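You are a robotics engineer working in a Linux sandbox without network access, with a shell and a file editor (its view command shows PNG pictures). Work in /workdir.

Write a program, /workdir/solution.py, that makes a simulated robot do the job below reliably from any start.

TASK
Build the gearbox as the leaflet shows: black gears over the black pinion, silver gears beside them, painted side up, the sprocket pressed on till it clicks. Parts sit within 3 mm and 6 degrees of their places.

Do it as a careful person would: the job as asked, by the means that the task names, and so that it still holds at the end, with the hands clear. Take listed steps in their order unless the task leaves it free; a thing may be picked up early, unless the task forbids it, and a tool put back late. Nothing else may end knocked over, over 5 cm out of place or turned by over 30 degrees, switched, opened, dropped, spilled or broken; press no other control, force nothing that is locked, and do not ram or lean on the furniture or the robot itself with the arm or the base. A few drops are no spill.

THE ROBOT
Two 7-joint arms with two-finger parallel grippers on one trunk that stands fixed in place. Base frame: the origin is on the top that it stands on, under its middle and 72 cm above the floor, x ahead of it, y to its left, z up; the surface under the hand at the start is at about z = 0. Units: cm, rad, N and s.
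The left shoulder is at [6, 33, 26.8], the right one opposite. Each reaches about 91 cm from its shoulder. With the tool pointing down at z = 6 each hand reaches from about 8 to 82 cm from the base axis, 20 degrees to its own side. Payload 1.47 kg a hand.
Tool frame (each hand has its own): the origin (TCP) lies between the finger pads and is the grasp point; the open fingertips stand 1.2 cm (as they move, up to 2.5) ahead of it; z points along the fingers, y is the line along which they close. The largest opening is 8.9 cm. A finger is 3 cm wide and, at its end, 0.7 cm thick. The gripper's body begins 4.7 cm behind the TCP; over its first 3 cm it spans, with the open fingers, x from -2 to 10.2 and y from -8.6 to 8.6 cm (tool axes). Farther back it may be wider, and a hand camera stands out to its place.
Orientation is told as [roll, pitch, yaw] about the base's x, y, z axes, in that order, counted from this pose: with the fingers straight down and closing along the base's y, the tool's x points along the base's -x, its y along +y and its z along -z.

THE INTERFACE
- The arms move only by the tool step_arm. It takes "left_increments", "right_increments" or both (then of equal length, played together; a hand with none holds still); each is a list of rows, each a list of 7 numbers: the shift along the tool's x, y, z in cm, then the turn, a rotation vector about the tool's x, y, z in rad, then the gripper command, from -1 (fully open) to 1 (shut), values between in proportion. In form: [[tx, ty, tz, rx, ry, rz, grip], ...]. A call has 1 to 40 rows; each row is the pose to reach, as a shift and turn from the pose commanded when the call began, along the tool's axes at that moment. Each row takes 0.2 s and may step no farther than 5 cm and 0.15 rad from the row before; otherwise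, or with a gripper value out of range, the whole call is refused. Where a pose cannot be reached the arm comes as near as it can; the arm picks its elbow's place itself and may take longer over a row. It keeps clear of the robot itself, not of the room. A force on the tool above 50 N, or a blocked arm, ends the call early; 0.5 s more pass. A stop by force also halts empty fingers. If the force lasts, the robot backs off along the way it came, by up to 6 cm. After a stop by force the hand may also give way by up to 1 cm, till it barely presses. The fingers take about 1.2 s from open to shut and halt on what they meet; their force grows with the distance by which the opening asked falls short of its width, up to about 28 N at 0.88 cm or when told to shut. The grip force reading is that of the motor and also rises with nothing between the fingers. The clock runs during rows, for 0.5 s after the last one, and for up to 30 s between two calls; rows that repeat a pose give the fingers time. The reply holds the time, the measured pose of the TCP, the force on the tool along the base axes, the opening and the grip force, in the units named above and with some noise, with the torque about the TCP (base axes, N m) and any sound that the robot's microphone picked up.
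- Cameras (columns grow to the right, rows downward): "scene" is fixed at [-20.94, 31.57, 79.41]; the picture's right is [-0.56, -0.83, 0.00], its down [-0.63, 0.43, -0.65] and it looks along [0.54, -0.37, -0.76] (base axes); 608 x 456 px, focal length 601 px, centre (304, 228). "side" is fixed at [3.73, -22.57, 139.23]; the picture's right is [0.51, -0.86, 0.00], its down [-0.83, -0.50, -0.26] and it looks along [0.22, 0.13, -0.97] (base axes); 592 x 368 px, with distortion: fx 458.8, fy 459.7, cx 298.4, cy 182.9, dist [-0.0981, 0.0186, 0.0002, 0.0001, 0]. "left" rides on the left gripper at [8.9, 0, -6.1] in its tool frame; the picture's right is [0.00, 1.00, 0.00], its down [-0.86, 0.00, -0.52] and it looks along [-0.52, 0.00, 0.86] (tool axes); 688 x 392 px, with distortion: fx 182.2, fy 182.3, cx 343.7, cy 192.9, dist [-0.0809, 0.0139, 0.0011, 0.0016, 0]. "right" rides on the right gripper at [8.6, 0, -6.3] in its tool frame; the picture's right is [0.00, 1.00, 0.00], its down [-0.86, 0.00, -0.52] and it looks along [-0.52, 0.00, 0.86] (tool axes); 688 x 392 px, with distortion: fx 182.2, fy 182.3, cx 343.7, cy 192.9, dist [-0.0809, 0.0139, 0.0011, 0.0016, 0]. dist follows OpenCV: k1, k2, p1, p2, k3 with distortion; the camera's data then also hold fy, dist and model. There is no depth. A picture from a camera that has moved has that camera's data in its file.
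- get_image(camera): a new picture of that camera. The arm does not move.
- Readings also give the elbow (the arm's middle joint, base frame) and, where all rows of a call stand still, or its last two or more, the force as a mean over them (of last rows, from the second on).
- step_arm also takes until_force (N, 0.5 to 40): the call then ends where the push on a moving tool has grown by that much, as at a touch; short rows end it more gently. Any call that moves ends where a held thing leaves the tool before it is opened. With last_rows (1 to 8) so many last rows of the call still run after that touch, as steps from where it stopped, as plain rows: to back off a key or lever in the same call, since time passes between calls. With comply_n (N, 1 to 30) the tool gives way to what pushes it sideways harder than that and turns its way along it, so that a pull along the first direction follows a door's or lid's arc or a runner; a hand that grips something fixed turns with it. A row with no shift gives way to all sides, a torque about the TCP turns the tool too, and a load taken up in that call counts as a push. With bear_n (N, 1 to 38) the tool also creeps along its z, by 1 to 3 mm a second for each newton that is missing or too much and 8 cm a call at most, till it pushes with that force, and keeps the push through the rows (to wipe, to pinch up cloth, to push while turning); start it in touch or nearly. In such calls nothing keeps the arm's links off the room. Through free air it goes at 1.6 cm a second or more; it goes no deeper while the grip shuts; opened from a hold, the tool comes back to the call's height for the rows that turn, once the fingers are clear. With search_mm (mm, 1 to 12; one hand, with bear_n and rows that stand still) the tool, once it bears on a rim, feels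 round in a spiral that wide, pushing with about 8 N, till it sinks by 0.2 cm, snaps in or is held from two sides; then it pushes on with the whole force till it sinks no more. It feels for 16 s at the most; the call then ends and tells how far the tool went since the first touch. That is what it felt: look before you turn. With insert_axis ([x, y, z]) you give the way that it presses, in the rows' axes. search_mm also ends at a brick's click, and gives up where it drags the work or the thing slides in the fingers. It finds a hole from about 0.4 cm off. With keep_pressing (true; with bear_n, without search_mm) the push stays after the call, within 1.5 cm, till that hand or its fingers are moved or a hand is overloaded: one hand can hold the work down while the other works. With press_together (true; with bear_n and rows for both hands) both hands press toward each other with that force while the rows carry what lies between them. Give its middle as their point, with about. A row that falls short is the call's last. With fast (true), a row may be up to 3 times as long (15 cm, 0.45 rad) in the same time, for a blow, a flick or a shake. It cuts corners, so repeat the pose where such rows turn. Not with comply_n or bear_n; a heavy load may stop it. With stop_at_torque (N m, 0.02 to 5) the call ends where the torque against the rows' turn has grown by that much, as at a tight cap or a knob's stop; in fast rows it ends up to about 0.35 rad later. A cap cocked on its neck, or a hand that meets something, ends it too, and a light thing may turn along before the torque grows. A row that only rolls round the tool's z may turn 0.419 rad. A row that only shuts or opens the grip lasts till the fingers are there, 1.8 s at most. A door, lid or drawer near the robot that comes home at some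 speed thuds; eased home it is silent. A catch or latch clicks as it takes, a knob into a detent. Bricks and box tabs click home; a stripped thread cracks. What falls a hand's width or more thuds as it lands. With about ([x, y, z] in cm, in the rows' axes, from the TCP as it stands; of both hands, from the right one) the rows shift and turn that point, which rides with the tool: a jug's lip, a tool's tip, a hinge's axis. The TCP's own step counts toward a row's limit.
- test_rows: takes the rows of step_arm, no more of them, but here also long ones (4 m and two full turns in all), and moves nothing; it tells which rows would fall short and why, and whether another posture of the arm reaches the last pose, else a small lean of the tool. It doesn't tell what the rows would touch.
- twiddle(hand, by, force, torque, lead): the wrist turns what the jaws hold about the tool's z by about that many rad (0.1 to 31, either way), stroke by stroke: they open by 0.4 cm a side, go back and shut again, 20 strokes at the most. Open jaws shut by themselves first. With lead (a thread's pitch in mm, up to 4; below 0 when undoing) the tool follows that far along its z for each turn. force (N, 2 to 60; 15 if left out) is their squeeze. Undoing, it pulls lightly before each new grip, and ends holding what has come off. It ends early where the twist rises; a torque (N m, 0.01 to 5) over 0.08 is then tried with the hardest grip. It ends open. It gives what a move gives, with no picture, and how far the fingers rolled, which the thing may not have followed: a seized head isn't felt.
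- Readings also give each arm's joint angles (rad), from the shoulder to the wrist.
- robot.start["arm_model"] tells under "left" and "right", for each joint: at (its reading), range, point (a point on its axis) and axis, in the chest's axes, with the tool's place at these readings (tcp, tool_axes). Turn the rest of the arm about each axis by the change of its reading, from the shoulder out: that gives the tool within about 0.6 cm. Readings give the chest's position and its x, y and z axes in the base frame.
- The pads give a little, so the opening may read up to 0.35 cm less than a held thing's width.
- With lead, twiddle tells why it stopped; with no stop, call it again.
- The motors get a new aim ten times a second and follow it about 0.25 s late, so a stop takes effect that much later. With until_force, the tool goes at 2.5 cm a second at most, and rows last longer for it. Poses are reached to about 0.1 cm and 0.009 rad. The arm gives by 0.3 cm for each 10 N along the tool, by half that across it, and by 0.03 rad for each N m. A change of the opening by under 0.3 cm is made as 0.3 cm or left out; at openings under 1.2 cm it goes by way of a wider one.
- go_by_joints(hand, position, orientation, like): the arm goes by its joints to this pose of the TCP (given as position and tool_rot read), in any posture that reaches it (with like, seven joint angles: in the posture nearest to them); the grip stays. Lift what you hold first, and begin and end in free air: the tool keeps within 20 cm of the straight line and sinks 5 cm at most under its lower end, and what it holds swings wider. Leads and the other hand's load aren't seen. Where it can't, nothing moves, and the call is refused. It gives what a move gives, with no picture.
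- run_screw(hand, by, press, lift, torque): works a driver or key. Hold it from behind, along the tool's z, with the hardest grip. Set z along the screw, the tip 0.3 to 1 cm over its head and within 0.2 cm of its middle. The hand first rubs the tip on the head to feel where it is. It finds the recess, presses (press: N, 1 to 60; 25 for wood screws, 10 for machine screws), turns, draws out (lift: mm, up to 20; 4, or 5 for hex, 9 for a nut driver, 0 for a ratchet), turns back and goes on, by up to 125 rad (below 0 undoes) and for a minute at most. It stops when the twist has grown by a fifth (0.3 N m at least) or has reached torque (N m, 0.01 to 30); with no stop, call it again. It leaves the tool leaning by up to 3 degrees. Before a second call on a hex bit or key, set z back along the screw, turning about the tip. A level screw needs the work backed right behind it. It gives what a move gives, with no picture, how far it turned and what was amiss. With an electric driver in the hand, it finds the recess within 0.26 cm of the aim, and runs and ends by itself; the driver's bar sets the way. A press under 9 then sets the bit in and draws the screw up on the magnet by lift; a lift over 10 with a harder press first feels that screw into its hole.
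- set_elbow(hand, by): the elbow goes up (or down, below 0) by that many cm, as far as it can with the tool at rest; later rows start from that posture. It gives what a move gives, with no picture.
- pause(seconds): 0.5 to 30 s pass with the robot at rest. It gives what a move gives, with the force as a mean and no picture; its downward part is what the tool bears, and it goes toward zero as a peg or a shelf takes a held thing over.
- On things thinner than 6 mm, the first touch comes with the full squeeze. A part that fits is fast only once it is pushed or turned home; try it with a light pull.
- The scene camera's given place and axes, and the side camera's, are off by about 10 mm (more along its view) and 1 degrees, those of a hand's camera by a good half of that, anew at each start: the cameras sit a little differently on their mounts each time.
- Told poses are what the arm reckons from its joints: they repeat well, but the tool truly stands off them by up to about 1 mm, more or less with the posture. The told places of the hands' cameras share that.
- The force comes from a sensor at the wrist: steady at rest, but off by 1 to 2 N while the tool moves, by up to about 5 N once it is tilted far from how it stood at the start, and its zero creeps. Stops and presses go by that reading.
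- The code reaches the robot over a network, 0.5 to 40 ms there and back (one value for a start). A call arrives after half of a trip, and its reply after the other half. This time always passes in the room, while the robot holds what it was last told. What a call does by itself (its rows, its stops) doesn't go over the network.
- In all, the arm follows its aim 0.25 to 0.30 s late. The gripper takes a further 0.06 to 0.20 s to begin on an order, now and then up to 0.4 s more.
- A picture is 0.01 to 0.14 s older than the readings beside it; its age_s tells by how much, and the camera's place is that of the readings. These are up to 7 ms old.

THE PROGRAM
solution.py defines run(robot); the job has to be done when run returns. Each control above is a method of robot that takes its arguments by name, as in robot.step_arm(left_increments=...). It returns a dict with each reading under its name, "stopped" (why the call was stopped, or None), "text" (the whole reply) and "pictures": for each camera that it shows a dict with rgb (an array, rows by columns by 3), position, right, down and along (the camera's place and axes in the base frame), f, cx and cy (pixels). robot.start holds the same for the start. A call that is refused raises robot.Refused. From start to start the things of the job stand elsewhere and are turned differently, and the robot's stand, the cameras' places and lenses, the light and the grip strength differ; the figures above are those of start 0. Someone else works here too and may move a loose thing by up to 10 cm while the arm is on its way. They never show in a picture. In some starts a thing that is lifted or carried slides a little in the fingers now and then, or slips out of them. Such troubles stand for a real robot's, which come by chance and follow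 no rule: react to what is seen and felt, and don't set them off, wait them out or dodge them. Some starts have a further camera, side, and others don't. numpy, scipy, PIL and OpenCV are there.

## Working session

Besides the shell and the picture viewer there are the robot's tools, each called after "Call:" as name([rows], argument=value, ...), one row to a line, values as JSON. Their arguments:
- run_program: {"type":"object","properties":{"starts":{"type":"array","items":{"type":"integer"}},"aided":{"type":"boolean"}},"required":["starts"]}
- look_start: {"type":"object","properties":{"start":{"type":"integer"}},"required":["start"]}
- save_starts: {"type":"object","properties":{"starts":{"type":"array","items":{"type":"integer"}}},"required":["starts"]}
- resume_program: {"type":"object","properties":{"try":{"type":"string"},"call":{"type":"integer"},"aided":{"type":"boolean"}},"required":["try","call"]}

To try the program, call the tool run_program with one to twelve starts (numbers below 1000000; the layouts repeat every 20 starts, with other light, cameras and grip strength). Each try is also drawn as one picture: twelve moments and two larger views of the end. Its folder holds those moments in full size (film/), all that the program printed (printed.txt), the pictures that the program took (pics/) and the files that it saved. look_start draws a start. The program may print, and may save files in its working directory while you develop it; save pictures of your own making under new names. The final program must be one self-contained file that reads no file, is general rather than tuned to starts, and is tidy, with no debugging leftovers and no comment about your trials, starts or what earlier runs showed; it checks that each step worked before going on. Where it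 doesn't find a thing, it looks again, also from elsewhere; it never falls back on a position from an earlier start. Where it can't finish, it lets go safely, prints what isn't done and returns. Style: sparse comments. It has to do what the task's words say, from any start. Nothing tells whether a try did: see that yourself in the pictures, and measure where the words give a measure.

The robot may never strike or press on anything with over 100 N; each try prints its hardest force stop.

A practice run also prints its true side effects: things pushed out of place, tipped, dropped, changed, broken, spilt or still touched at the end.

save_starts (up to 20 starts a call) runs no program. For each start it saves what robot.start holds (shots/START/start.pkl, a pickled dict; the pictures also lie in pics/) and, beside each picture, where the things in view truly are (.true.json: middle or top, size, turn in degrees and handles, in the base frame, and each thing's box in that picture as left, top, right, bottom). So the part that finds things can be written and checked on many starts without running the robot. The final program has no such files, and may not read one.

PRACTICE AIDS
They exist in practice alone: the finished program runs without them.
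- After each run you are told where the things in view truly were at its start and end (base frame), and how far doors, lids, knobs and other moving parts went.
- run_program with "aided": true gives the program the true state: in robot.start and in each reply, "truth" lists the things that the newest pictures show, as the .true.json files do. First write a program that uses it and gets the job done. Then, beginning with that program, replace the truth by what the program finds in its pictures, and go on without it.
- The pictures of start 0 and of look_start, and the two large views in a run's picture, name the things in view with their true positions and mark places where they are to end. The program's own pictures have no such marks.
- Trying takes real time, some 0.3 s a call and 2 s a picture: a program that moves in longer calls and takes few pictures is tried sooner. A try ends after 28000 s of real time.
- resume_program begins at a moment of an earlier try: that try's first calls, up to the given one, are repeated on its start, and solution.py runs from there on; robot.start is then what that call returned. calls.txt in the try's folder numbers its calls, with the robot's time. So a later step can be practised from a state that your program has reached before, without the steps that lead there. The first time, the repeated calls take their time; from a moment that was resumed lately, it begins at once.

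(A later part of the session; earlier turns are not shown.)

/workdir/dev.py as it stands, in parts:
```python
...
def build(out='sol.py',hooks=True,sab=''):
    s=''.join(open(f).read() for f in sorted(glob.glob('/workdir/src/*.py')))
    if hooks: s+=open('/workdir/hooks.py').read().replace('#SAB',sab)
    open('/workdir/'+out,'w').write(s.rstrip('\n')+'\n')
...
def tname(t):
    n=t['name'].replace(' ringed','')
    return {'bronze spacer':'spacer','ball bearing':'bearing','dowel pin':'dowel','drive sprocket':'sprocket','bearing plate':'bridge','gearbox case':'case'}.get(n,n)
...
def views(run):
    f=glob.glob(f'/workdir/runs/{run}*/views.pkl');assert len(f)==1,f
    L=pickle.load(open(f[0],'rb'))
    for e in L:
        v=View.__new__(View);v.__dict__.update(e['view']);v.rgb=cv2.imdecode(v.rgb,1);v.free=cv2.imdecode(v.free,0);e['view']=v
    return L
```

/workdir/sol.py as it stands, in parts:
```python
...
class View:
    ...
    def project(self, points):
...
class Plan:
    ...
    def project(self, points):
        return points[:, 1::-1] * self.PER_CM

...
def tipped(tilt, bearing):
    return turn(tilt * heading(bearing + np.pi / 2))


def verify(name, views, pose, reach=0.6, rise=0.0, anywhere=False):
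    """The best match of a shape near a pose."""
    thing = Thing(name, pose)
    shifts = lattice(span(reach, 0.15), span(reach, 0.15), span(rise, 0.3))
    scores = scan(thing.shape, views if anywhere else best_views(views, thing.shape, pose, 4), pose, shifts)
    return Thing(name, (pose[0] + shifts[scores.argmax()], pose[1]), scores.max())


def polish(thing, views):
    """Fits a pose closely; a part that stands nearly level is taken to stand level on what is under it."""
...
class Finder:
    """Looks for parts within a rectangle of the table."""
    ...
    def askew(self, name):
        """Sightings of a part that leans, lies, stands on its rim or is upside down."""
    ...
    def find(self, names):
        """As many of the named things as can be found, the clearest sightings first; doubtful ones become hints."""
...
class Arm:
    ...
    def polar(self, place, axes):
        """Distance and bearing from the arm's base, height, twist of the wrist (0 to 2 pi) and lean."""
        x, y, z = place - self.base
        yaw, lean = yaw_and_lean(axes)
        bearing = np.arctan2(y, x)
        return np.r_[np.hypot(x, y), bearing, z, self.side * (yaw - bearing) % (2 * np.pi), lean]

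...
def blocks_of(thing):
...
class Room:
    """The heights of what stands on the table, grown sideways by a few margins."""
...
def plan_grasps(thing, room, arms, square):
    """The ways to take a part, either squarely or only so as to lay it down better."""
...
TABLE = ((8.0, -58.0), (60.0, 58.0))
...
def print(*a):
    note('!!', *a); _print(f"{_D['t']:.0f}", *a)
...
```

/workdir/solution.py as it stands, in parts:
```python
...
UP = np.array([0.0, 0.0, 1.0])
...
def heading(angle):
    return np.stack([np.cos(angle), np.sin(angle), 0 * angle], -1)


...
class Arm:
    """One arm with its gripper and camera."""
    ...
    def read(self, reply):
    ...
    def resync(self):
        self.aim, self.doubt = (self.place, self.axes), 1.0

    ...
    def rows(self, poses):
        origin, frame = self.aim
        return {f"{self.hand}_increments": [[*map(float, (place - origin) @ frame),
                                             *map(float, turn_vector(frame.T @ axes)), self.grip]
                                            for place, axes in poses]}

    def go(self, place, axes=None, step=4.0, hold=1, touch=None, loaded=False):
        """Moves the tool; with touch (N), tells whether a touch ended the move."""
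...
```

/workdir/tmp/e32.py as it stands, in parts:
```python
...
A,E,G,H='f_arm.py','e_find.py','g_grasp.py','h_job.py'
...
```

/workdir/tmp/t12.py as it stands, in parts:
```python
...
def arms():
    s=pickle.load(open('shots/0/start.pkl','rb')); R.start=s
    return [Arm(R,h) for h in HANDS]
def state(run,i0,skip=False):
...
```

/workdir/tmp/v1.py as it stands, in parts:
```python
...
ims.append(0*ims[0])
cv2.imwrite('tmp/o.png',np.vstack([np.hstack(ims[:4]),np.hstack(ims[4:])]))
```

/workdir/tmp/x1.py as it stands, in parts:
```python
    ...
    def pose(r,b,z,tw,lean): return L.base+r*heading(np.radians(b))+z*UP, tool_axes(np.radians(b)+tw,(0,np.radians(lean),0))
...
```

```bash
cd /workdir; for s in 54 56; do echo == $s; grep -n "grasp sprocket" runs/030_start$s/notes.txt | head -1 | cut -d: -f1 | xargs -I{} tail -n +{} runs/030_start$s/notes.txt | cut -c1-200; done
```

```text
== 54
910 v100 grasp sprocket [31.88 -31.96 2.05] 0.00 right 5.44 [31.88 -31.96 4.75] [25.90 0.04 4.75 2.40 0.00 0.00 0.00] True
919 v101 last look [0.04 0.02 0.00] 0.68 0.72
924 v101 grip 2.56 [-1.30 0.00 0.00] [-0.00 -0.04 0.00]
924 v102 held [0.03 0.00 3.25] fit [0.00 -0.01 -0.20] 0.73
929 v103 case [28.65 -2.08 1.47] -0.00 0.79 0.73
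929 v103 held [0.03 0.00 3.25] fit [-0.00 -0.02 -0.22] 0.36
933 v103 thread [0.00 0.00] [0.05 -0.07] [-0.04 0.08] 11.65 True [-2.50 0.50 0.10]
936 v103 thread [0.14 0.00] [0.21 -0.01] [0.19 -0.00] 11.81 True [-1.30 0.50 0.20]
940 v103 thread [0.07 0.12] [-0.00 0.12] [0.02 0.15] 11.62 True [-1.50 0.00 -0.50]
943 v103 thread [-0.07 0.12] [-0.01 0.14] [-0.01 0.14] 11.61 True [-1.20 -0.30 -0.70]
946 v103 thread [-0.14 0.00] [-0.10 -0.01] [-0.13 -0.00] 11.63 True [-0.90 0.20 -0.80]
950 v103 thread [-0.07 -0.12] [-0.09 -0.15] [-0.08 -0.11] 11.70 True [-1.20 0.50 -0.10]
953 v103 thread [0.07 -0.12] [0.09 -0.08] [0.06 -0.06] 11.74 True [-1.40 -0.10 -0.20]
956 v103 thread [0.28 0.00] [0.31 -0.01] [0.32 -0.01] 11.79 True [-1.40 -0.60 0.60]
959 v103 thread [0.23 0.16] [0.25 0.16] [0.27 0.14] 11.80 True [-1.30 -0.50 0.30]
963 v103 thread [0.09 0.27] [0.09 0.31] [0.11 0.33] 11.80 True [-1.60 -0.90 0.40]
966 v103 thread [-0.09 0.27] [-0.15 0.25] [-0.10 0.22] 11.61 True [-1.10 -0.80 0.10]
970 v103 thread [-0.23 0.16] [-0.24 0.16] [-0.18 0.16] 11.52 True [-0.40 -0.60 -1.10]
973 v103 thread [-0.28 0.00] [-0.36 -0.00] [-0.27 0.05] 11.54 True [0.70 1.50 -2.10]
976 v103 thread [-0.23 -0.16] [-0.22 -0.21] [-0.24 -0.14] 11.70 True [-0.80 0.60 0.40]
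979 v103 thread [-0.09 -0.27] [-0.07 -0.27] [-0.07 -0.24] 11.77 True [-1.40 -0.60 0.40]
983 v103 thread [0.09 -0.27] [0.12 -0.32] [0.07 -0.28] 11.74 True [-1.50 -0.70 0.60]
986 v103 thread [0.23 -0.16] [0.23 -0.19] [0.25 -0.15] 11.77 True [-1.20 -0.80 0.40]
987 v103 !! sprocket: it does not go into its seat
988 v103 set down [32.97 -26.03 4.65] [225.00 0.00] tilt 0.00 drop 0.00 -15.52
1014 v106 grasp sprocket [33.09 -26.13 2.05] 0.00 right 5.41 [33.09 -26.13 4.75] [27.95 0.25 4.75 2.34 0.00 0.00 0.00] True
1026 v107 last look [0.04 -0.01 0.00] 0.68 0.70
1031 v107 grip 2.60 [-1.60 -0.20 0.50] [0.02 -0.02 -0.03]
1031 v108 held [0.03 0.00 3.22] fit [-0.00 -0.02 -0.17] 0.60
1035 v108 text ['heard: thud', 'stopped in row 4 (right hand): the held thing left the tool; the commanded pose is now the measured one'] opening 4.44 0.00
1035 v108 !! sprocket: it slipped out of the fingers
1044 v111 grasp sprocket [33.92 -23.03 2.05] 0.00 right 5.57 [33.92 -23.03 4.75] [29.64 0.34 4.75 2.96 0.00 0.00 0.00] True
1054 v112 last look [0.02 -0.03 0.00] 0.74 0.76
1059 v112 grip 2.60 [-1.20 -0.30 0.20] [-0.01 0.01 0.02]
1059 v113 held [-0.00 -0.00 3.27] fit [0.00 0.01 -0.25] 0.74
1064 v114 case [28.64 -2.06 1.50] -0.00 0.84 0.74
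1064 v114 held [-0.00 -0.00 3.27] fit [-0.00 -0.03 -0.28] 0.32
1068 v114 thread [0.00 0.00] [0.01 -0.05] [-0.05 0.12] 11.58 True [-1.70 -0.30 -0.70]
1072 v114 thread [0.14 0.00] [0.16 0.02] [0.14 -0.01] 11.74 True [-1.50 -1.00 0.80]
1075 v114 thread [0.07 0.12] [0.04 0.09] [0.04 0.15] 11.62 True [-1.40 -0.20 -0.40]
1079 v114 thread [-0.07 0.12] [-0.00 0.05] [-0.11 0.14] 10.73 True [-1.40 -0.10 0.80]
1081 v114 press 8 [0.20 -0.40 4.60] 0.35 15.47 2.60
1082 v114 press 16 [-1.10 -1.00 13.20] 0.85 15.45 2.60
1084 v114 press 24 [-1.70 -0.20 19.20] 1.24 15.32 2.60
1086 v114 text ['heard: snap'] opening 4.44 2.60
1086 v114 press 30 [-0.70 0.10 25.70] 1.67 15.24 2.60
1088 v114 sprocket 10.47 True
1093 v115 case [28.61 -2.07 1.52] -0.00 0.82 0.80
1093 v115 inspect sprocket -0.00 0.33
1099 v115 {'step_arm': [428, 1434, 761], 'get_image': [116, 97, 0], 'set_elbow': [2, 2, 2], 'test_rows': [38, 46, 0], 'step_arm_touch': [111, 670, 335]}
== 56
928 v105 grasp sprocket [31.50 -35.01 2.05] 0.00 right 6.23 [31.50 -35.01 4.75] [25.58 -0.08 4.75 2.28 0.00 0.00 0.00] True
935 v106 last look [0.05 -0.02 0.00] 0.65 0.66
940 v106 grip 2.57 [0.10 -0.40 0.40] [0.00 -0.04 -0.06]
940 v107 held [0.03 -0.00 3.19] fit [-0.00 0.05 0.09] 0.65
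946 v108 case [28.35 -1.99 1.50] -0.00 0.81 0.77
946 v108 held [0.03 -0.00 3.19] fit [-0.00 0.06 0.10] 0.29
950 v108 thread [0.00 0.00] [0.05 -0.06] [0.06 0.00] 11.74 True [1.00 -0.20 0.10]
954 v108 thread [0.14 0.00] [0.10 0.00] [0.15 0.03] 11.50 True [-0.10 -0.20 -0.60]
957 v108 thread [0.07 0.12] [0.03 0.09] [0.13 0.06] 11.61 True [0.60 -0.90 0.20]
960 v108 thread [-0.07 0.12] [-0.05 0.13] [-0.07 0.16] 11.79 True [-0.20 -0.30 0.70]
963 v108 thread [-0.14 0.00] [-0.15 0.01] [-0.15 0.00] 11.81 True [-0.10 -0.40 0.80]
966 v108 thread [-0.07 -0.12] [-0.12 -0.12] [-0.00 -0.04] 11.71 True [0.70 -0.10 0.60]
970 v108 thread [0.07 -0.12] [0.06 -0.17] [0.13 -0.05] 11.53 True [0.40 1.40 -0.90]
973 v108 thread [0.28 0.00] [0.23 -0.07] [0.21 -0.07] 11.54 True [-0.10 -0.40 -0.50]
976 v108 thread [0.23 0.16] [0.25 0.13] [0.26 0.11] 11.65 True [-0.40 -0.70 0.10]
980 v108 thread [0.09 0.27] [0.10 0.31] [0.09 0.31] 11.77 True [0.10 -0.10 0.70]
983 v108 thread [-0.09 0.27] [-0.10 0.23] [-0.07 0.26] 11.77 True [-0.20 -0.30 0.70]
986 v108 thread [-0.23 0.16] [-0.27 0.23] [-0.24 0.20] 11.74 True [-0.20 -0.50 1.00]
989 v108 thread [-0.28 0.00] [-0.19 -0.01] [-0.25 0.01] 11.79 True [-0.20 -0.20 0.60]
992 v108 thread [-0.23 -0.16] [-0.23 -0.11] [-0.22 -0.20] 11.80 True [0.30 0.10 0.60]
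996 v108 thread [-0.09 -0.27] [-0.10 -0.28] [-0.12 -0.26] 11.79 True [-0.30 -0.80 1.10]
999 v108 thread [0.09 -0.27] [0.14 -0.29] [0.13 -0.26] 11.65 True [0.20 -0.20 -0.40]
1003 v108 thread [0.23 -0.16] [0.21 -0.21] [0.22 -0.17] 11.50 True [-0.50 1.30 -1.20]
1004 v108 !! sprocket: it does not go into its seat
1005 v108 set down [30.92 -27.97 4.59] [225.00 -0.06] tilt 0.00 drop 0.00 -15.14
1030 v111 test right  row 13: the arm would meet the robot's body; short by 0.0 cm and 0.82 rad; another posture
1030 v111 grasp sprocket [30.87 -27.88 2.05] 0.00 right 6.21 [30.87 -27.88 4.75] [25.39 0.20 4.75 3.61 0.00 0.00 0.00] True
1039 v112 last look [-0.01 -0.04 0.00] 0.71 0.69
1044 v112 grip 2.61 [0.50 -0.40 0.40] [-0.03 0.01 -0.07]
1044 v113 held [0.02 -0.00 3.18] fit [-0.00 0.04 0.19] 0.64
1051 v114 case [28.37 -1.99 1.51] -0.00 0.83 0.74
1051 v114 held [0.02 -0.00 3.18] fit [-0.00 0.04 0.24] 0.31
1055 v114 thread [0.00 0.00] [0.02 -0.02] [0.09 -0.04] 11.61 True [0.30 -0.60 0.20]
1058 v114 thread [0.14 0.00] [0.07 0.01] [0.10 0.02] 11.59 True [0.40 -1.00 0.00]
1061 v114 thread [0.07 0.12] [0.06 0.10] [0.09 0.08] 11.68 True [0.40 -0.90 0.40]
1064 v114 thread [-0.07 0.12] [-0.06 0.22] [-0.06 0.18] 11.76 True [-0.40 -0.70 0.80]
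1068 v114 thread [-0.14 0.00] [-0.17 0.04] [-0.06 -0.05] 11.67 True [1.00 -0.60 0.30]
1071 v114 thread [-0.07 -0.12] [-0.11 -0.18] [-0.07 -0.07] 11.64 True [0.90 -0.40 0.50]
1075 v114 thread [0.07 -0.12] [0.07 -0.18] [0.09 -0.12] 11.51 True [0.80 -0.30 -0.80]
1078 v114 thread [0.28 0.00] [0.25 -0.05] [0.25 -0.02] 11.57 True [-0.40 -0.70 0.50]
1081 v114 thread [0.23 0.16] [0.18 0.18] [0.19 0.22] 11.75 True [-0.30 -0.60 0.80]
1084 v114 thread [0.09 0.27] [0.11 0.25] [0.13 0.25] 11.73 True [-0.40 -0.60 0.90]
1088 v114 thread [-0.09 0.27] [-0.11 0.29] [-0.12 0.27] 11.75 True [-0.20 -0.50 0.70]
1091 v114 thread [-0.23 0.16] [-0.22 0.16] [-0.19 0.15] 11.76 True [-0.10 -0.60 0.90]
1094 v114 thread [-0.28 0.00] [-0.26 0.02] [-0.30 0.03] 11.75 True [0.10 -0.50 0.50]
1097 v114 thread [-0.23 -0.16] [-0.23 -0.13] [-0.24 -0.13] 11.76 True [-0.20 -0.60 0.70]
1100 v114 thread [-0.09 -0.27] [-0.09 -0.33] [-0.07 -0.31] 11.74 True [-0.50 -0.80 0.80]
1104 v114 thread [0.09 -0.27] [0.11 -0.26] [0.08 -0.20] 10.95 True [0.70 0.40 -1.00]
1106 v114 press 8 [1.40 1.40 1.70] 0.14 15.40 2.61
1108 v114 press 16 [-0.20 0.00 11.20] 0.62 15.36 2.61
1110 v114 press 24 [-0.40 -0.80 19.50] 1.13 15.34 2.61
1111 v114 text ['heard: snap'] opening 2.01 2.61
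1111 v114 press 30 [-1.00 -1.10 27.00] 1.54 15.25 2.61
1113 v114 sprocket 10.57 True
1118 v115 case [28.34 -1.97 1.50] -0.00 0.84 0.82
1118 v115 inspect sprocket 0.05 0.31
1124 v115 {'step_arm': [431, 1464, 790], 'get_image': [116, 90, 0], 'set_elbow': [3, 3, 4], 'test_rows': [38, 42, 0], 'step_arm_touch': [109, 653, 330]}
```

```bash
cd /workdir && awk '$1>=525 && $1<=720' runs/030_start55/notes.txt | cut -c1-240; echo == 48; awk '$1>=150 && $1<=260' runs/030_start48/notes.txt | cut -c1-240
```

```text
526 v72 case [28.51 -11.88 1.47] -0.00 0.89 0.87
526 v72 inspect spacer -0.00 0.61
532 v72 grasp dowel [24.04 -27.68 3.00] 0.00 left 3.65 [24.04 -27.68 5.68] [63.30 -1.28 5.68 2.33 0.00 0.00 0.00] True
544 v73 last look [-0.26 -0.19 0.00] 0.80 0.75
549 v73 grip 0.81 [-0.40 0.50 -0.50] [0.00 -0.04 -0.01]
549 v74 held [-0.03 0.00 3.77] fit [0.00 -0.15 0.00] 0.48
552 v74 text ['stopped in row 4 (left hand): the held thing left the tool; the commanded pose is now the measured one'] opening 0.00 3.40
552 v74 !! dowel: it slipped out of the fingers
706 v105 !! dowel: it is not found
== 48
154 v30 case [23.45 2.98 1.51] -0.00 0.86 0.84
154 v30 held [-0.03 0.11 11.22] fit [-0.00 -0.01 -0.00] 0.43
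160 v30 thread [0.00 0.00] [-0.01 0.02] [0.08 0.10] 1.06 True [0.20 0.80 0.70]
165 v31 case [23.42 2.96 1.47] -0.00 0.92 0.86
165 v31 inspect plain shaft -0.00 0.36
165 v31 grasp red silver gear [20.34 26.93 2.20] 0.00 right 12.92 [20.34 26.93 3.83] [61.62 1.34 3.83 2.64 0.00 0.00 0.00] True
168 v31 text ['stopped in row 9 (left hand): the arm was blocked (arm near the other arm); the commanded pose is now the measured one'] opening 8.89 6.75
168 v31 !! red silver gear: the right arm was stopped: stopped in row 9 (left hand): the arm was blocked (arm near the other arm); the commanded pose is now the measured one
173 v31 RESET right [0.614, 0.002, 0.087, 1.775, 0.0, 1.365, -0.742]
196 v34 grasp red silver gear [20.34 26.93 2.20] 0.00 right 14.06 [20.34 26.93 3.83] [61.62 1.34 3.83 3.95 0.00 0.00 0.00] True
209 v35 last look [-0.04 0.08 0.00] 0.84 0.90
214 v35 grip 5.63 [-0.10 -0.60 0.50] [0.02 -0.03 0.06]
214 v36 held [-0.01 0.00 2.39] fit [-0.00 0.12 0.08] 0.82
220 v37 case [23.44 3.00 1.49] -0.00 0.87 0.80
220 v37 held [-0.01 0.00 2.39] fit [-0.00 0.11 0.04] 0.79
231 v37 thread [0.00 0.00] [0.06 -0.01] [0.03 0.03] 5.21 False [0.80 0.20 -1.90]
236 v38 case [23.33 3.03 1.47] -0.00 0.87 0.83
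236 v38 inspect red silver gear -0.00 0.77
243 v38 grasp yellow black gear [11.54 21.57 0.70] 0.00 left 19.88 [11.54 21.11 2.95] [13.12 -1.13 2.95 2.71 -0.00 -0.40 0.00] False
254 v39 last look [-0.09 -0.08 0.00] 0.84 0.84
259 v39 grip 3.11 [-0.30 0.10 -0.10] [-0.00 -0.03 0.03]
259 v40 held [0.73 -0.00 2.93] fit [-0.00 -0.03 -0.01] 0.79
```

```bash
cd /workdir && cat > tmp/probes.py <<'EOF'
import sys,glob,re,collections
D=collections.defaultdict(list)
for f in sorted(glob.glob(f'/workdir/runs/{sys.argv[1]}*/notes.txt')):
    name=None;n=0;hs=[]
    for l in list(open(f))+['0 v0 grasp end [']:
        w=l.split()
        if len(w)>2 and w[2]=='grasp':
            if hs: D[name].append((f.split('/')[-2][-2:],hand,hs))
            name=l.split('grasp ')[1].split(' [')[0]; hs=[]; hand='L' if ' left ' in l else 'R'
        if len(w)>2 and w[2]=='thread': hs.append(float(l.split(']')[3].split()[0]))
for k,v in D.items():
    print(k,len(v),'multi:',[(s,h,len(x),x[:3],x[-1]) for s,h,x in v if len(x)>1])
    if k in('sprocket','bearing','dowel'): print('    single:',[x[0] for s,h,x in v if len(x)==1])
EOF
./py tmp/probes.py 030; grep -n "" runs/030_start56/calls.txt | awk -F'[: ]+' '$3>938 && $3<956' ; grep -h "press " runs/030_start4[02]/notes.txt | cut -c1-100 | head -70
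```

```text
pinion shaft 12 multi: [('53', 'R', 4, [2.44, 2.64, 2.55], 0.95)]
plain shaft 12 multi: []
red silver gear 12 multi: []
yellow black gear 12 multi: []
yellow silver gear 12 multi: []
blue black gear 12 multi: []
blue silver gear 12 multi: []
green black gear 12 multi: []
green silver gear 12 multi: []
spacer 24 multi: [('40', 'L', 3, [10.47, 10.47, 8.58], 8.58), ('47', 'L', 3, [10.46, 10.53, 8.6], 8.6), ('61', 'R', 2, [10.61, 8.69], 8.69)]
dowel 22 multi: [('51', 'L', 5, [9.44, 9.43, 9.41], 9.25), ('54', 'L', 6, [9.37, 9.41, 9.5], 9.28), ('54', 'L', 6, [9.43, 9.44, 9.45], 9.27)]
    single: [9.26, 9.27, 9.22, 9.2, 9.23, 9.2, 9.31, 9.22, 9.21, 9.17, 9.22, 9.23, 9.31, 9.25, 9.19, 9.21, 9.21, 9.24, 9.27]
shift drum 11 multi: [('50', 'L', 2, [2.44, 0.92], 0.92)]
bridge 11 multi: [('51', 'L', 6, [10.23, 10.33, 10.32], 9.57), ('54', 'R', 5, [10.41, 10.47, 10.49], 9.28)]
bearing 22 multi: []
    single: [10.11, 10.48, 10.12, 10.47, 10.15, 10.47, 10.16, 10.52, 10.14, 10.47, 10.15, 10.52, 10.27, 10.45, 10.17, 10.46, 10.12, 10.45, 10.12, 10.55, 10.15, 10.47]
sprocket 12 multi: [('42', 'R', 7, [11.68, 11.64, 11.64], 10.79), ('47', 'R', 2, [11.6, 10.74], 10.74), ('51', 'R', 4, [11.76, 11.9, 11.74], 10.84), ('53', 'R', 5, [11.63, 11.83, 11.65], 10.8), ('54', 'R', 17, [11.65, 11.81, 11.62], 11.77), ('54', 'R', 4, [11.58, 11.74, 11.62], 10.73), ('56', 'R', 17, [11.74, 11.5, 11.61], 11.5), ('56', 'R', 16, [11.61, 11.59, 11.68], 10.95), ('61', 'R', 2, [11.59, 10.81], 10.81)]
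    single: [10.78, 10.76, 10.76]
549:549 938.2 s step_arm
550:550 940.2 s step_arm
551:551 940.2 s get_image
552:552 941.8 s step_arm
553:553 943.2 s step_arm
554:554 946.1 s step_arm
555:555 946.1 s get_image
556:556 947.5 s step_arm
557:557 948.5 s step_arm
558:558 950.2 s step_arm
559:559 951.2 s step_arm
560:560 952.1 s step_arm
561:561 953.6 s step_arm
562:562 954.6 s step_arm
563:563 955.5 s step_arm
523 v70 press 4 [0.30 -1.40 2.80] 0.19 14.47 0.81
524 v70 press 7 [-0.20 -0.40 5.10] 0.39 14.47 0.81
525 v70 press 8 [-1.80 -0.70 8.60] 0.53 14.47 0.81
537 v70 press 8 [-0.30 0.20 6.30] 0.36 15.33 0.00
539 v70 press 16 [-0.30 -0.60 7.50] 0.46 14.97 0.00
541 v70 press 24 [0.00 -0.10 14.30] 0.93 14.91 0.00
542 v70 press 30 [-0.70 0.50 20.90] 1.24 14.70 0.00
544 v70 press 35 [-0.80 -0.60 23.80] 1.54 14.48 0.00
546 v70 press 39 [-0.10 3.10 32.80] 2.06 14.47 0.00
548 v70 press 41 [-3.60 3.00 40.20] 2.45 14.47 0.00
549 v70 press 41 [-2.10 3.10 41.50] 2.48 14.46 0.00
577 v73 press 4 [1.30 -0.30 2.50] 0.15 14.54 0.81
578 v73 press 7 [1.30 -1.50 3.10] 0.33 14.51 0.81
580 v73 press 8 [1.40 -0.30 6.60] 0.55 14.49 0.81
592 v73 press 8 [0.30 -0.20 5.00] 0.36 15.30 0.00
594 v73 press 16 [-0.60 0.10 7.50] 0.64 15.06 0.00
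595 v73 press 24 [-0.60 0.00 12.70] 1.00 14.89 0.00
597 v73 press 30 [-1.20 0.30 16.70] 1.30 14.67 0.00
599 v73 press 35 [-0.90 -1.30 19.70] 1.63 14.47 0.00
600 v73 press 39 [-1.60 0.80 27.30] 2.13 14.45 0.00
602 v73 press 41 [-2.30 2.80 34.70] 2.64 14.44 0.00
604 v73 press 41 [-2.00 2.70 38.70] 2.93 14.43 0.00
718 v85 press 8 [0.60 0.90 6.60] 0.38 15.06 1.96
720 v85 press 16 [-1.50 -0.30 14.30] 0.82 15.05 1.96
722 v85 press 24 [-2.00 -2.00 23.00] 1.27 15.04 2.00
724 v85 press 30 [-1.10 -1.40 26.10] 1.55 14.99 2.00
725 v85 press 35 [1.20 2.50 25.50] 1.66 14.67 2.04
727 v85 press 39 [-1.00 0.60 34.70] 2.16 14.65 2.08
730 v85 press 41 [-4.40 -2.20 42.40] 2.44 14.63 2.08
731 v85 press 41 [-3.90 1.90 39.10] 2.40 14.66 1.64
823 v94 press 8 [-0.40 -0.60 7.20] 0.36 15.39 2.04
825 v94 press 16 [-1.50 0.00 13.60] 0.76 15.37 2.08
827 v94 press 24 [0.10 -0.60 17.50] 1.02 15.13 1.68
829 v94 press 30 [1.30 2.00 18.00] 1.16 14.75 1.72
831 v94 press 35 [0.70 0.50 26.50] 1.60 14.67 1.76
832 v94 press 39 [-2.30 -1.00 36.50] 2.11 14.65 1.79
834 v94 press 41 [-3.70 -0.80 40.50] 2.32 14.65 1.85
835 v94 press 41 [-1.90 -1.20 40.20] 2.33 14.64 1.89
869 v98 press 8 [-0.20 -0.90 5.20] 0.37 15.50 2.60
870 v98 press 16 [-1.20 -0.60 13.70] 0.89 15.50 2.60
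872 v98 press 24 [0.30 0.00 18.10] 1.18 15.30 2.60
510 v70 press 4 [-0.50 -1.50 1.70] 0.20 14.43 0.82
511 v70 press 7 [-0.60 0.20 7.50] 0.44 14.42 0.82
512 v70 press 8 [-0.40 0.00 7.30] 0.47 14.42 0.82
524 v70 press 8 [0.30 -0.70 3.70] 0.23 15.14 0.00
526 v70 press 16 [0.70 -0.30 8.80] 0.53 14.92 0.00
528 v70 press 24 [0.90 -1.70 12.20] 0.84 14.70 0.00
530 v70 press 30 [0.10 -0.10 17.70] 1.15 14.49 0.00
531 v70 press 35 [-0.10 0.10 26.50] 1.67 14.48 0.00
533 v70 press 39 [-1.30 0.60 35.20] 2.18 14.47 0.00
535 v70 press 41 [-1.50 2.30 41.10] 2.45 14.46 0.00
536 v70 press 41 [0.50 1.20 40.00] 2.44 14.46 0.00
566 v73 press 4 [0.70 0.10 2.80] 0.19 14.49 0.82
567 v73 press 7 [-0.60 0.40 5.60] 0.39 14.49 0.82
568 v73 press 8 [-0.70 1.10 7.20] 0.50 14.49 0.82
581 v73 press 8 [-0.10 -0.20 3.80] 0.30 15.14 0.00
582 v73 press 16 [0.00 -1.10 8.00] 0.61 14.93 0.00
584 v73 press 24 [0.90 0.00 13.40] 0.98 14.77 0.00
586 v73 press 30 [1.00 -0.80 17.50] 1.33 14.60 0.00
588 v73 press 35 [0.40 1.60 24.40] 1.72 14.46 0.00
590 v73 press 39 [0.50 0.50 30.90] 2.23 14.45 0.00
592 v73 press 41 [-0.40 3.70 39.40] 2.71 14.45 0.00
593 v73 press 41 [0.20 0.80 38.00] 2.78 14.44 0.00
757 v90 press 8 [-1.20 -1.30 6.90] 0.38 15.07 1.95
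758 v90 press 16 [0.00 0.70 9.20] 0.58 14.84 1.95
760 v90 press 24 [1.20 -0.20 14.20] 0.90 14.63 1.99
762 v90 press 30 [-0.60 -2.70 23.50] 1.40 14.61 2.03
764 v90 press 35 [-3.30 -2.80 32.00] 1.93 14.61 2.07
766 v90 press 39 [-4.40 -1.60 33.80] 2.16 14.51 2.42
768 v90 press 41 [-6.70 -4.90 44.40] 2.55 14.56 1.95
```

```bash
cd /workdir && cat > tmp/v2.py <<'EOF'
from dev import *
L=views('030_start55')
P=np.array([12.2,-27.2,0.4]); ims=[]
for i in range(73,106):
    e=L[i];v=e['view'];c,r=v.project(P); T=[(t['centre'],t.get('tilt')) for t in e['truth'] if tname(t)=='dowel']
    ok=0<=c<688 and 0<=r<392 and v.free[int(r),int(c)]
    print(i,e['by'],e['hand'],v.tcp,round(np.linalg.norm(v.origin-P),1),bool(ok),T)
    if ok and np.linalg.norm(v.origin-P)<42:
        a=cv2.getRectSubPix(v.rgb[:,:,::-1].copy(),(70,70),(float(c),float(r))); a=cv2.resize(a,None,fx=4,fy=4,interpolation=cv2.INTER_CUBIC)
        cv2.putText(a,str(i),(5,20),0,0.7,(0,0,255),2); ims.append(a)
while len(ims)%6: ims.append(0*ims[0])
cv2.imwrite('tmp/o.png',np.vstack([np.hstack(ims[k:k+6]) for k in range(0,len(ims),6)]))
EOF
./py tmp/v2.py
```

```text
73 last_look left [ 24.38 -27.66   7.69] 18.2 True [([24.0, -27.8, 3.0], 0), ([24.0, -32.0, 3.0], 0)]
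74 pick left [ 23.81 -27.89   5.72] 16.5 True [([24.0, -27.8, 3.0], 2), ([24.0, -32.0, 3.0], 0)]
75 look_round right [ 28.79 -30.05  17.98] 29.7 True [([12.2, -27.2, 0.4], 90), ([24.0, -32.0, 3.0], 0)]
76 look_round right [ 27.83 -25.29  18.03] 34.5 True [([12.2, -27.2, 0.4], 90), ([24.0, -32.0, 3.0], 0)]
77 look_round right [ 27.   -23.34  18.04] 28.6 True [([12.2, -27.2, 0.4], 90), ([24.0, -32.0, 3.0], 0)]
78 sweep left [25.76 17.08 18.16] 51.8 False [([12.2, -27.2, 0.4], 90), ([24.0, -32.0, 3.0], 0)]
79 sweep left [23.87 42.17 17.96] 66.6 False [([12.2, -27.2, 0.4], 90), ([24.0, -32.0, 3.0], 0)]
80 sweep left [42.93 39.2  18.05] 69.8 False [([12.2, -27.2, 0.4], 90), ([24.0, -32.0, 3.0], 0)]
81 sweep left [30.81 27.25 18.07] 55.2 False [([12.2, -27.2, 0.4], 90), ([24.0, -32.0, 3.0], 0)]
82 sweep left [42.9  15.1  18.03] 51.6 False [([12.2, -27.2, 0.4], 90), ([24.0, -32.0, 3.0], 0)]
83 sweep left [26.87  3.22 18.07] 36.1 False [([12.2, -27.2, 0.4], 90), ([24.0, -32.0, 3.0], 0)]
84 sweep left [40.93 -8.78 17.97] 38.9 False [([12.2, -27.2, 0.4], 90), ([24.0, -32.0, 3.0], 0)]
85 sweep left [44.82  3.23 18.05] 56.8 False [([12.2, -27.2, 0.4], 90), ([24.0, -32.0, 3.0], 0)]
86 sweep left [22.77 11.13 18.  ] 49.2 True [([12.2, -27.2, 0.4], 90), ([24.0, -32.0, 3.0], 0)]
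87 sweep left [44.86 27.21 18.06] 72.4 True [([12.2, -27.2, 0.4], 90), ([24.0, -32.0, 3.0], 0)]
88 sweep left [31.82 43.12 17.94] 79.3 True [([12.2, -27.2, 0.4], 90), ([24.0, -32.0, 3.0], 0)]
89 sweep right [ 23.63 -19.26  17.88] 25.1 True [([12.2, -27.2, 0.4], 90), ([24.0, -32.0, 3.0], 0)]
90 sweep right [ 21.77 -44.1   18.  ] 26.9 True [([12.2, -27.2, 0.4], 90), ([24.0, -32.0, 3.0], 0)]
91 sweep right [ 40.87 -41.04  17.95] 37.4 True [([12.2, -27.2, 0.4], 90), ([24.0, -32.0, 3.0], 0)]
92 sweep right [ 28.82 -29.09  18.04] 30.0 True [([12.2, -27.2, 0.4], 90), ([24.0, -32.0, 3.0], 0)]
93 sweep right [ 40.82 -17.04  18.03] 42.0 True [([12.2, -27.2, 0.4], 90), ([24.0, -32.0, 3.0], 0)]
94 sweep right [24.7  -5.18 18.05] 41.3 True [([12.2, -27.2, 0.4], 90), ([24.0, -32.0, 3.0], 0)]
95 sweep right [38.83  6.88 18.08] 56.2 False [([12.2, -27.2, 0.4], 90)]
96 sweep right [42.87 -5.12 18.06] 51.5 False [([12.2, -27.2, 0.4], 90), ([24.0, -32.0, 3.0], 0)]
97 sweep right [ 20.84 -13.09  17.92] 32.9 True [([12.2, -27.2, 0.4], 90), ([24.0, -32.0, 3.0], 0)]
98 sweep right [ 42.9  -29.05  18.1 ] 46.6 True [([12.2, -27.2, 0.4], 90), ([24.0, -32.0, 3.0], 0)]
99 sweep right [ 29.96 -45.08  18.02] 40.2 False [([12.2, -27.2, 0.4], 90), ([24.0, -32.0, 3.0], 0)]
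100 look_round right [33.64 -2.56 18.12] 40.1 True [([12.2, -27.2, 0.4], 90), ([24.0, -32.0, 3.0], 0)]
101 look_round right [29.79 -3.57 18.06] 45.4 True [([12.2, -27.2, 0.4], 90), ([24.0, -32.0, 3.0], 0)]
102 look_round right [28.77  0.4  18.04] 41.2 True [([12.2, -27.2, 0.4], 90), ([24.0, -32.0, 3.0], 0)]
103 look_round right [28.98  0.54 18.03] 41.4 True [([12.2, -27.2, 0.4], 90), ([24.0, -32.0, 3.0], 0)]
104 look_round right [29.96 -3.46 18.02] 45.6 True [([12.2, -27.2, 0.4], 90)]
105 look_round right [34.04 -2.44 18.04] 40.3 True [([12.2, -27.2, 0.4], 90), ([24.0, -32.0, 3.0], 0)]
```

View /workdir/tmp/o.png

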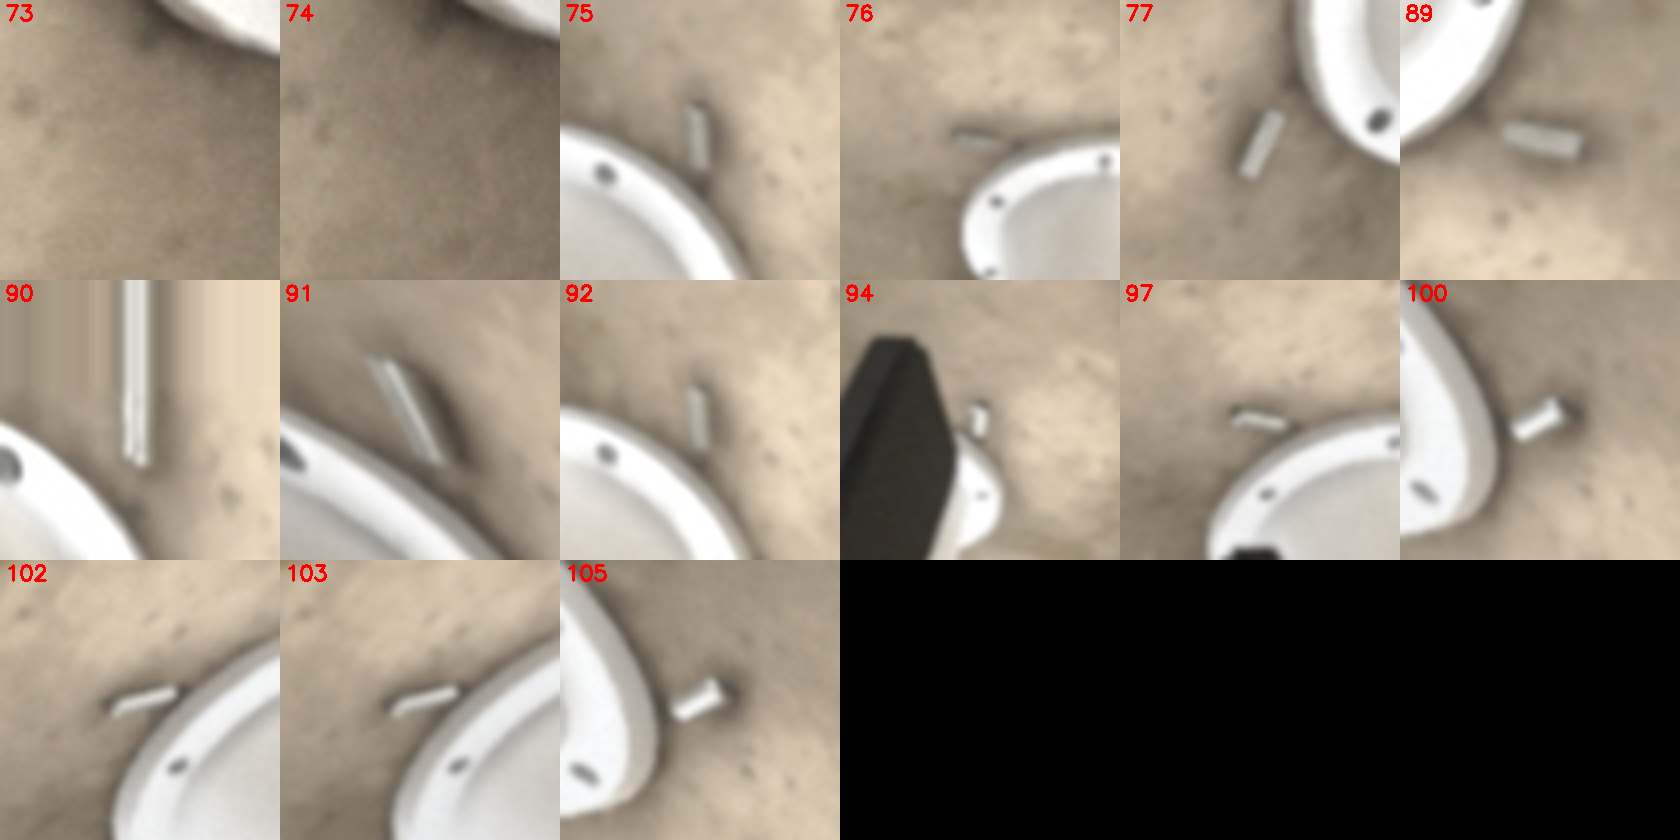

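```bash
cd /workdir && cat > tmp/t16.py <<'EOF'
from t12 import *
AR=arms()
L,board,fx,racks,known=state('030_start55',75,False)
room=Room(board,fx+[b for t in known for b in blocks_of(t)])
old=[x['view'] for x in L[:22]]
P=np.array([12.2,-27.2,0.4])
for V,lo,hi in (([x['view'] for x in L[75:78]],L[75]['seen']['dowel'][:2]-16,L[75]['seen']['dowel'][:2]+16),([x['view'] for x in L[78:100]],*TABLE)):
    best=max((verify('dowel',V,(P-1.1*A[:,2],A),0.3) for A in (tipped(np.pi/2,b) for b in np.arange(12)*np.pi/12)),key=lambda t:t.score)
    q=polish(best,V)
    print('true',best.middle,best.score,best.pose[1][:,2],'polished',q.middle,np.degrees(q.tilt),q.score,verify('dowel',V,q.pose,0).score,'before',verify('dowel',old,q.pose,0.3).score)
    t=time.time();F=Finder(V,lo,hi,room,known,racks); f=F.find(['dowel']); print(time.time()-t,f)
    for th in F.hints[:10]: print('   hint',th.middle,round(np.degrees(th.tilt)),round(th.score,2),'before',round(verify('dowel',old,th.pose,0.3).score,2))
    raw=F.askew('dowel'); print([ (i,round(t.score,2),t.middle) for i,t in enumerate(raw) if np.linalg.norm(t.middle-P)<1.5], sorted([round(float(t.score),2) for t in raw])[::-1][:12])
g=sorted([g for sq in (True,False) for g in plan_grasps(best,room,AR,sq)],key=lambda g:g.cost)
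print(len(g),[(x.arm.hand,round(x.cost,1),x.place,x.arm.polar(x.place,x.axes)) for x in g[:3]])
EOF
PYTHONPATH=tmp:$PYTHONPATH timeout 570 ./py tmp/t16.py
```

```text
true [ 12.05 -27.05   0.4 ] 0.5193872387725481 [0.26 0.97 0.  ] polished [ 12.25 -26.96   0.68] 78.96424511911056 0.5937595627382387 0.5937595627382387 before -0.012887980505327397
11.140309572219849 []
   hint [ 34.5  -19.55   3.65] 54 0.5 before 0.42
   hint [ 34.64 -19.57   3.32] 86 0.49 before 0.47
   hint [ 25.23 -23.02   2.44] 81 0.44 before 0.25
   hint [ 25.37 -23.18   2.6 ] 0 0.41 before 0.33
[] [0.52, 0.5, 0.5, 0.5, 0.49, 0.49, 0.48, 0.48, 0.47, 0.47, 0.47, 0.47]
true [ 12.2  -27.05   0.4 ] 0.5824839192260995 [0.26 0.97 0.  ] polished [ 12.27 -26.94   0.67] 86.06451964567358 0.6398046129327829 0.6398046129327829 before -0.005720895075107039
34.2417356967926 []
   hint [31.18 -1.13  3.65] 80 0.5 before 0.49
   hint [31.41 -1.02  3.57] 80 0.47 before 0.49
   hint [31.09 -1.27  3.94] 47 0.35 before 0.36
   hint [24.82 -0.74  2.6 ] 0 0.29 before 0.43
[] [0.51, 0.5, 0.49, 0.48, 0.48, 0.48, 0.45, 0.45, 0.45, 0.45, 0.45, 0.45]
3 [('left', np.float64(72.9), array([ 12.79, -24.86,   2.7 ]), array([58.25, -1.45,  2.7 ,  2.76, -0.  ,  1.01, -0.  ])), ('left', np.float64(73.5), array([ 12.82, -24.73,   2.7 ]), array([58.13, -1.45,  2.7 ,  2.76, -0.  ,  1.01, -0.  ])), ('left', np.float64(75.0), array([ 12.75, -24.98,   2.7 ]), array([58.38, -1.45,  2.7 ,  2.76, -0.  ,  1.01, -0.  ]))]
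```

```bash
cd /workdir && cat > tmp/mkx.py <<'EOF'
from dev import *
build('solution.py',hooks=False)
open('/workdir/solution.py','a').write('''

def note(*a): pass
def run(robot):
    arm = Arm.__new__(Arm); arm.robot, arm.hand, arm.side = robot, 'right', -1
    arm.base = np.array([6.0, -33, 0]); arm.read(robot.start); arm.resync(); arm.grip, arm.least_opening = 1.0, None
    p0, A = arm.place.copy(), arm.axes; c = p0 + [0.15, 0, 0]; out = []
    foot = lambda: round(12.3 + arm.place[2] - p0[2], 2)
    def say(*a): out.append(' '.join(str(np.round(x, 2)) if not isinstance(x, str) else x for x in a)); open('x.txt', 'w').write('\\n'.join(out) + '\\n')
    offs = [r * heading(a) for r in (0.12, 0.22, 0.32) for a in np.arange(4) * np.pi / 2 + 0.5]
    for method in 'ACB':
        for off in offs:
            arm.go(c + off, A, step=0.5); b = arm.place - c; zero = arm.force.copy()
            if method == 'A':
                arm.go(c + off - 1.7 * UP, step=0.2, touch=8)
                say('A', b[:2], (arm.place - c)[:2], foot(), arm.force - zero)
            if method == 'C':
                arm.go(c + off - 1.7 * UP, step=0.2, touch=3)
                say('C', b[:2], (arm.place - c)[:2], foot(), arm.force - zero)
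                aim = arm.aim[0].copy()
                for k in range(5):
                    if foot() < 11.2: break
                    felt = arm.force - zero
                    aim[:2] += 0.04 * felt[:2] * (k > 0); aim[2] -= (7 - felt[2]) / 21
                    arm.go(aim, step=0.15, hold=2, loaded=True)
                    say('     ', (aim - c)[:2], (arm.place - c)[:2], foot(), arm.force - zero)
            if method == 'B':
                r = robot.step_arm(**arm.rows([arm.aim] * 3), bear_n=8, search_mm=4)
                arm.read(r); arm.resync()
                say('B', b[:2], (arm.place - c)[:2], foot(), arm.force - zero, r['time_s'], str(r['stopped']), ' | '.join(l for l in r['text'].split('\\n') if not l.startswith(('left', 'right', 'chest', 'time')))[:300])
            arm.go(np.r_[arm.place[:2], p0[2]], step=0.4)
        t = robot.get_image(camera='right').get('truth') or []
        say(str([(x['name'], x['centre'], x.get('tilt')) for x in t if x['name'] in ('gearbox case', 'plain shaft', 'drive sprocket')]), arm.opening)
''')
EOF
PYTHONPATH=tmp:$PYTHONPATH ./py tmp/mkx.py && tail -5 solution.py | cut -c1-150
```

```text
                arm.read(r); arm.resync()
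                say('B', b[:2], (arm.place - c)[:2], foot(), arm.force - zero, r['time_s'], str(r['stopped']), ' | '.join(l for l in r['text'].split('
            arm.go(np.r_[arm.place[:2], p0[2]], step=0.4)
        t = robot.get_image(camera='right').get('truth') or []
        say(str([(x['name'], x['centre'], x.get('tilt')) for x in t if x['name'] in ('gearbox case', 'plain shaft', 'drive sprocket')]), arm.opening)
```

```bash
cd /workdir && ./py -m py_compile solution.py && echo ok
```

```text
ok
```

Call:
resume_program(try="030_start56", call=557, aided=true)

```text
start 56: the program ran to its end; ended at 1249 s after 144 calls; force stops 0; side effects: gb sprocket is still touched; picture: runs/031_start56/film.png
truly, at the start (base frame, cm): pinion shaft middle [44.0, 5.0, 6.6], turned -90.0 degrees; plain shaft middle [44.0, -1.0, 7.3], turned -90.0 degrees; red ringed silver gear middle [25.0, 23.3, 2.2], turned 117.0 degrees; yellow ringed silver gear middle [33.5, 15.5, 2.2], turned -90.0 degrees; yellow ringed black gear middle [20.2, 14.6, 1.6], turned 161.0 degrees; blue ringed silver gear middle [34.2, 22.4, 2.2], turned 46.0 degrees; blue ringed black gear middle [36.7, -24.2, 2.2], turned -79.0 degrees; green ringed silver gear middle [29.2, -21.8, 2.2], turned -104.0 degrees; green ringed black gear middle [50.4, 19.3, 2.2], turned 121.0 degrees; bronze spacer middle [41.4, 24.4, 1.9], turned -111.0 degrees; dowel pin middle [24.0, -17.8, 3.0], turned -90.0 degrees; ball bearing middle [23.0, -29.4, 2.0], turned 112.0 degrees; bronze spacer middle [45.4, 10.4, 1.9], turned 54.0 degrees; dowel pin middle [24.0, -22.0, 3.0], turned -90.0 degrees; ball bearing middle [23.3, -40.5, 0.5], turned -149.0 degrees; shift drum middle [44.0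, -7.5, 6.8], turned -90.0 degrees
truly, at the end (base frame, cm): pinion shaft middle [28.5, 2.2, 7.2], turned -89.0 degrees; plain shaft middle [28.5, -2.0, 7.9], turned -82.0 degrees; red ringed silver gear middle [28.5, -2.0, 5.2], turned 91.0 degrees; yellow ringed silver gear middle [28.5, -2.0, 6.6], turned -61.0 degrees; yellow ringed black gear middle [28.5, 2.2, 6.6], turned 49.0 degrees; blue ringed silver gear middle [28.5, -2.0, 8.0], turned 23.0 degrees; blue ringed black gear middle [28.5, 2.2, 8.0], turned -4.0 degrees; green ringed silver gear middle [28.6, -2.0, 9.4], turned -5.0 degrees; green ringed black gear middle [28.5, 2.2, 9.4], turned -179.0 degrees; bronze spacer middle [28.5, 2.2, 10.5], turned -141.0 degrees; dowel pin middle [28.5, 6.2, 11.0], turned -74.0 degrees; ball bearing middle [28.5, 2.2, 11.7], turned 141.0 degrees; bronze spacer middle [28.5, -2.0, 10.5], turned 78.0 degrees; dowel pin middle [28.5, -10.2, 11.0], turned -58.0 degrees; ball bearing middle [28.5, -2.0, 11.7], turned -125.0 degrees; shift drum middle [28.5, -7.0, 7.4], turned -90.0 degrees
```

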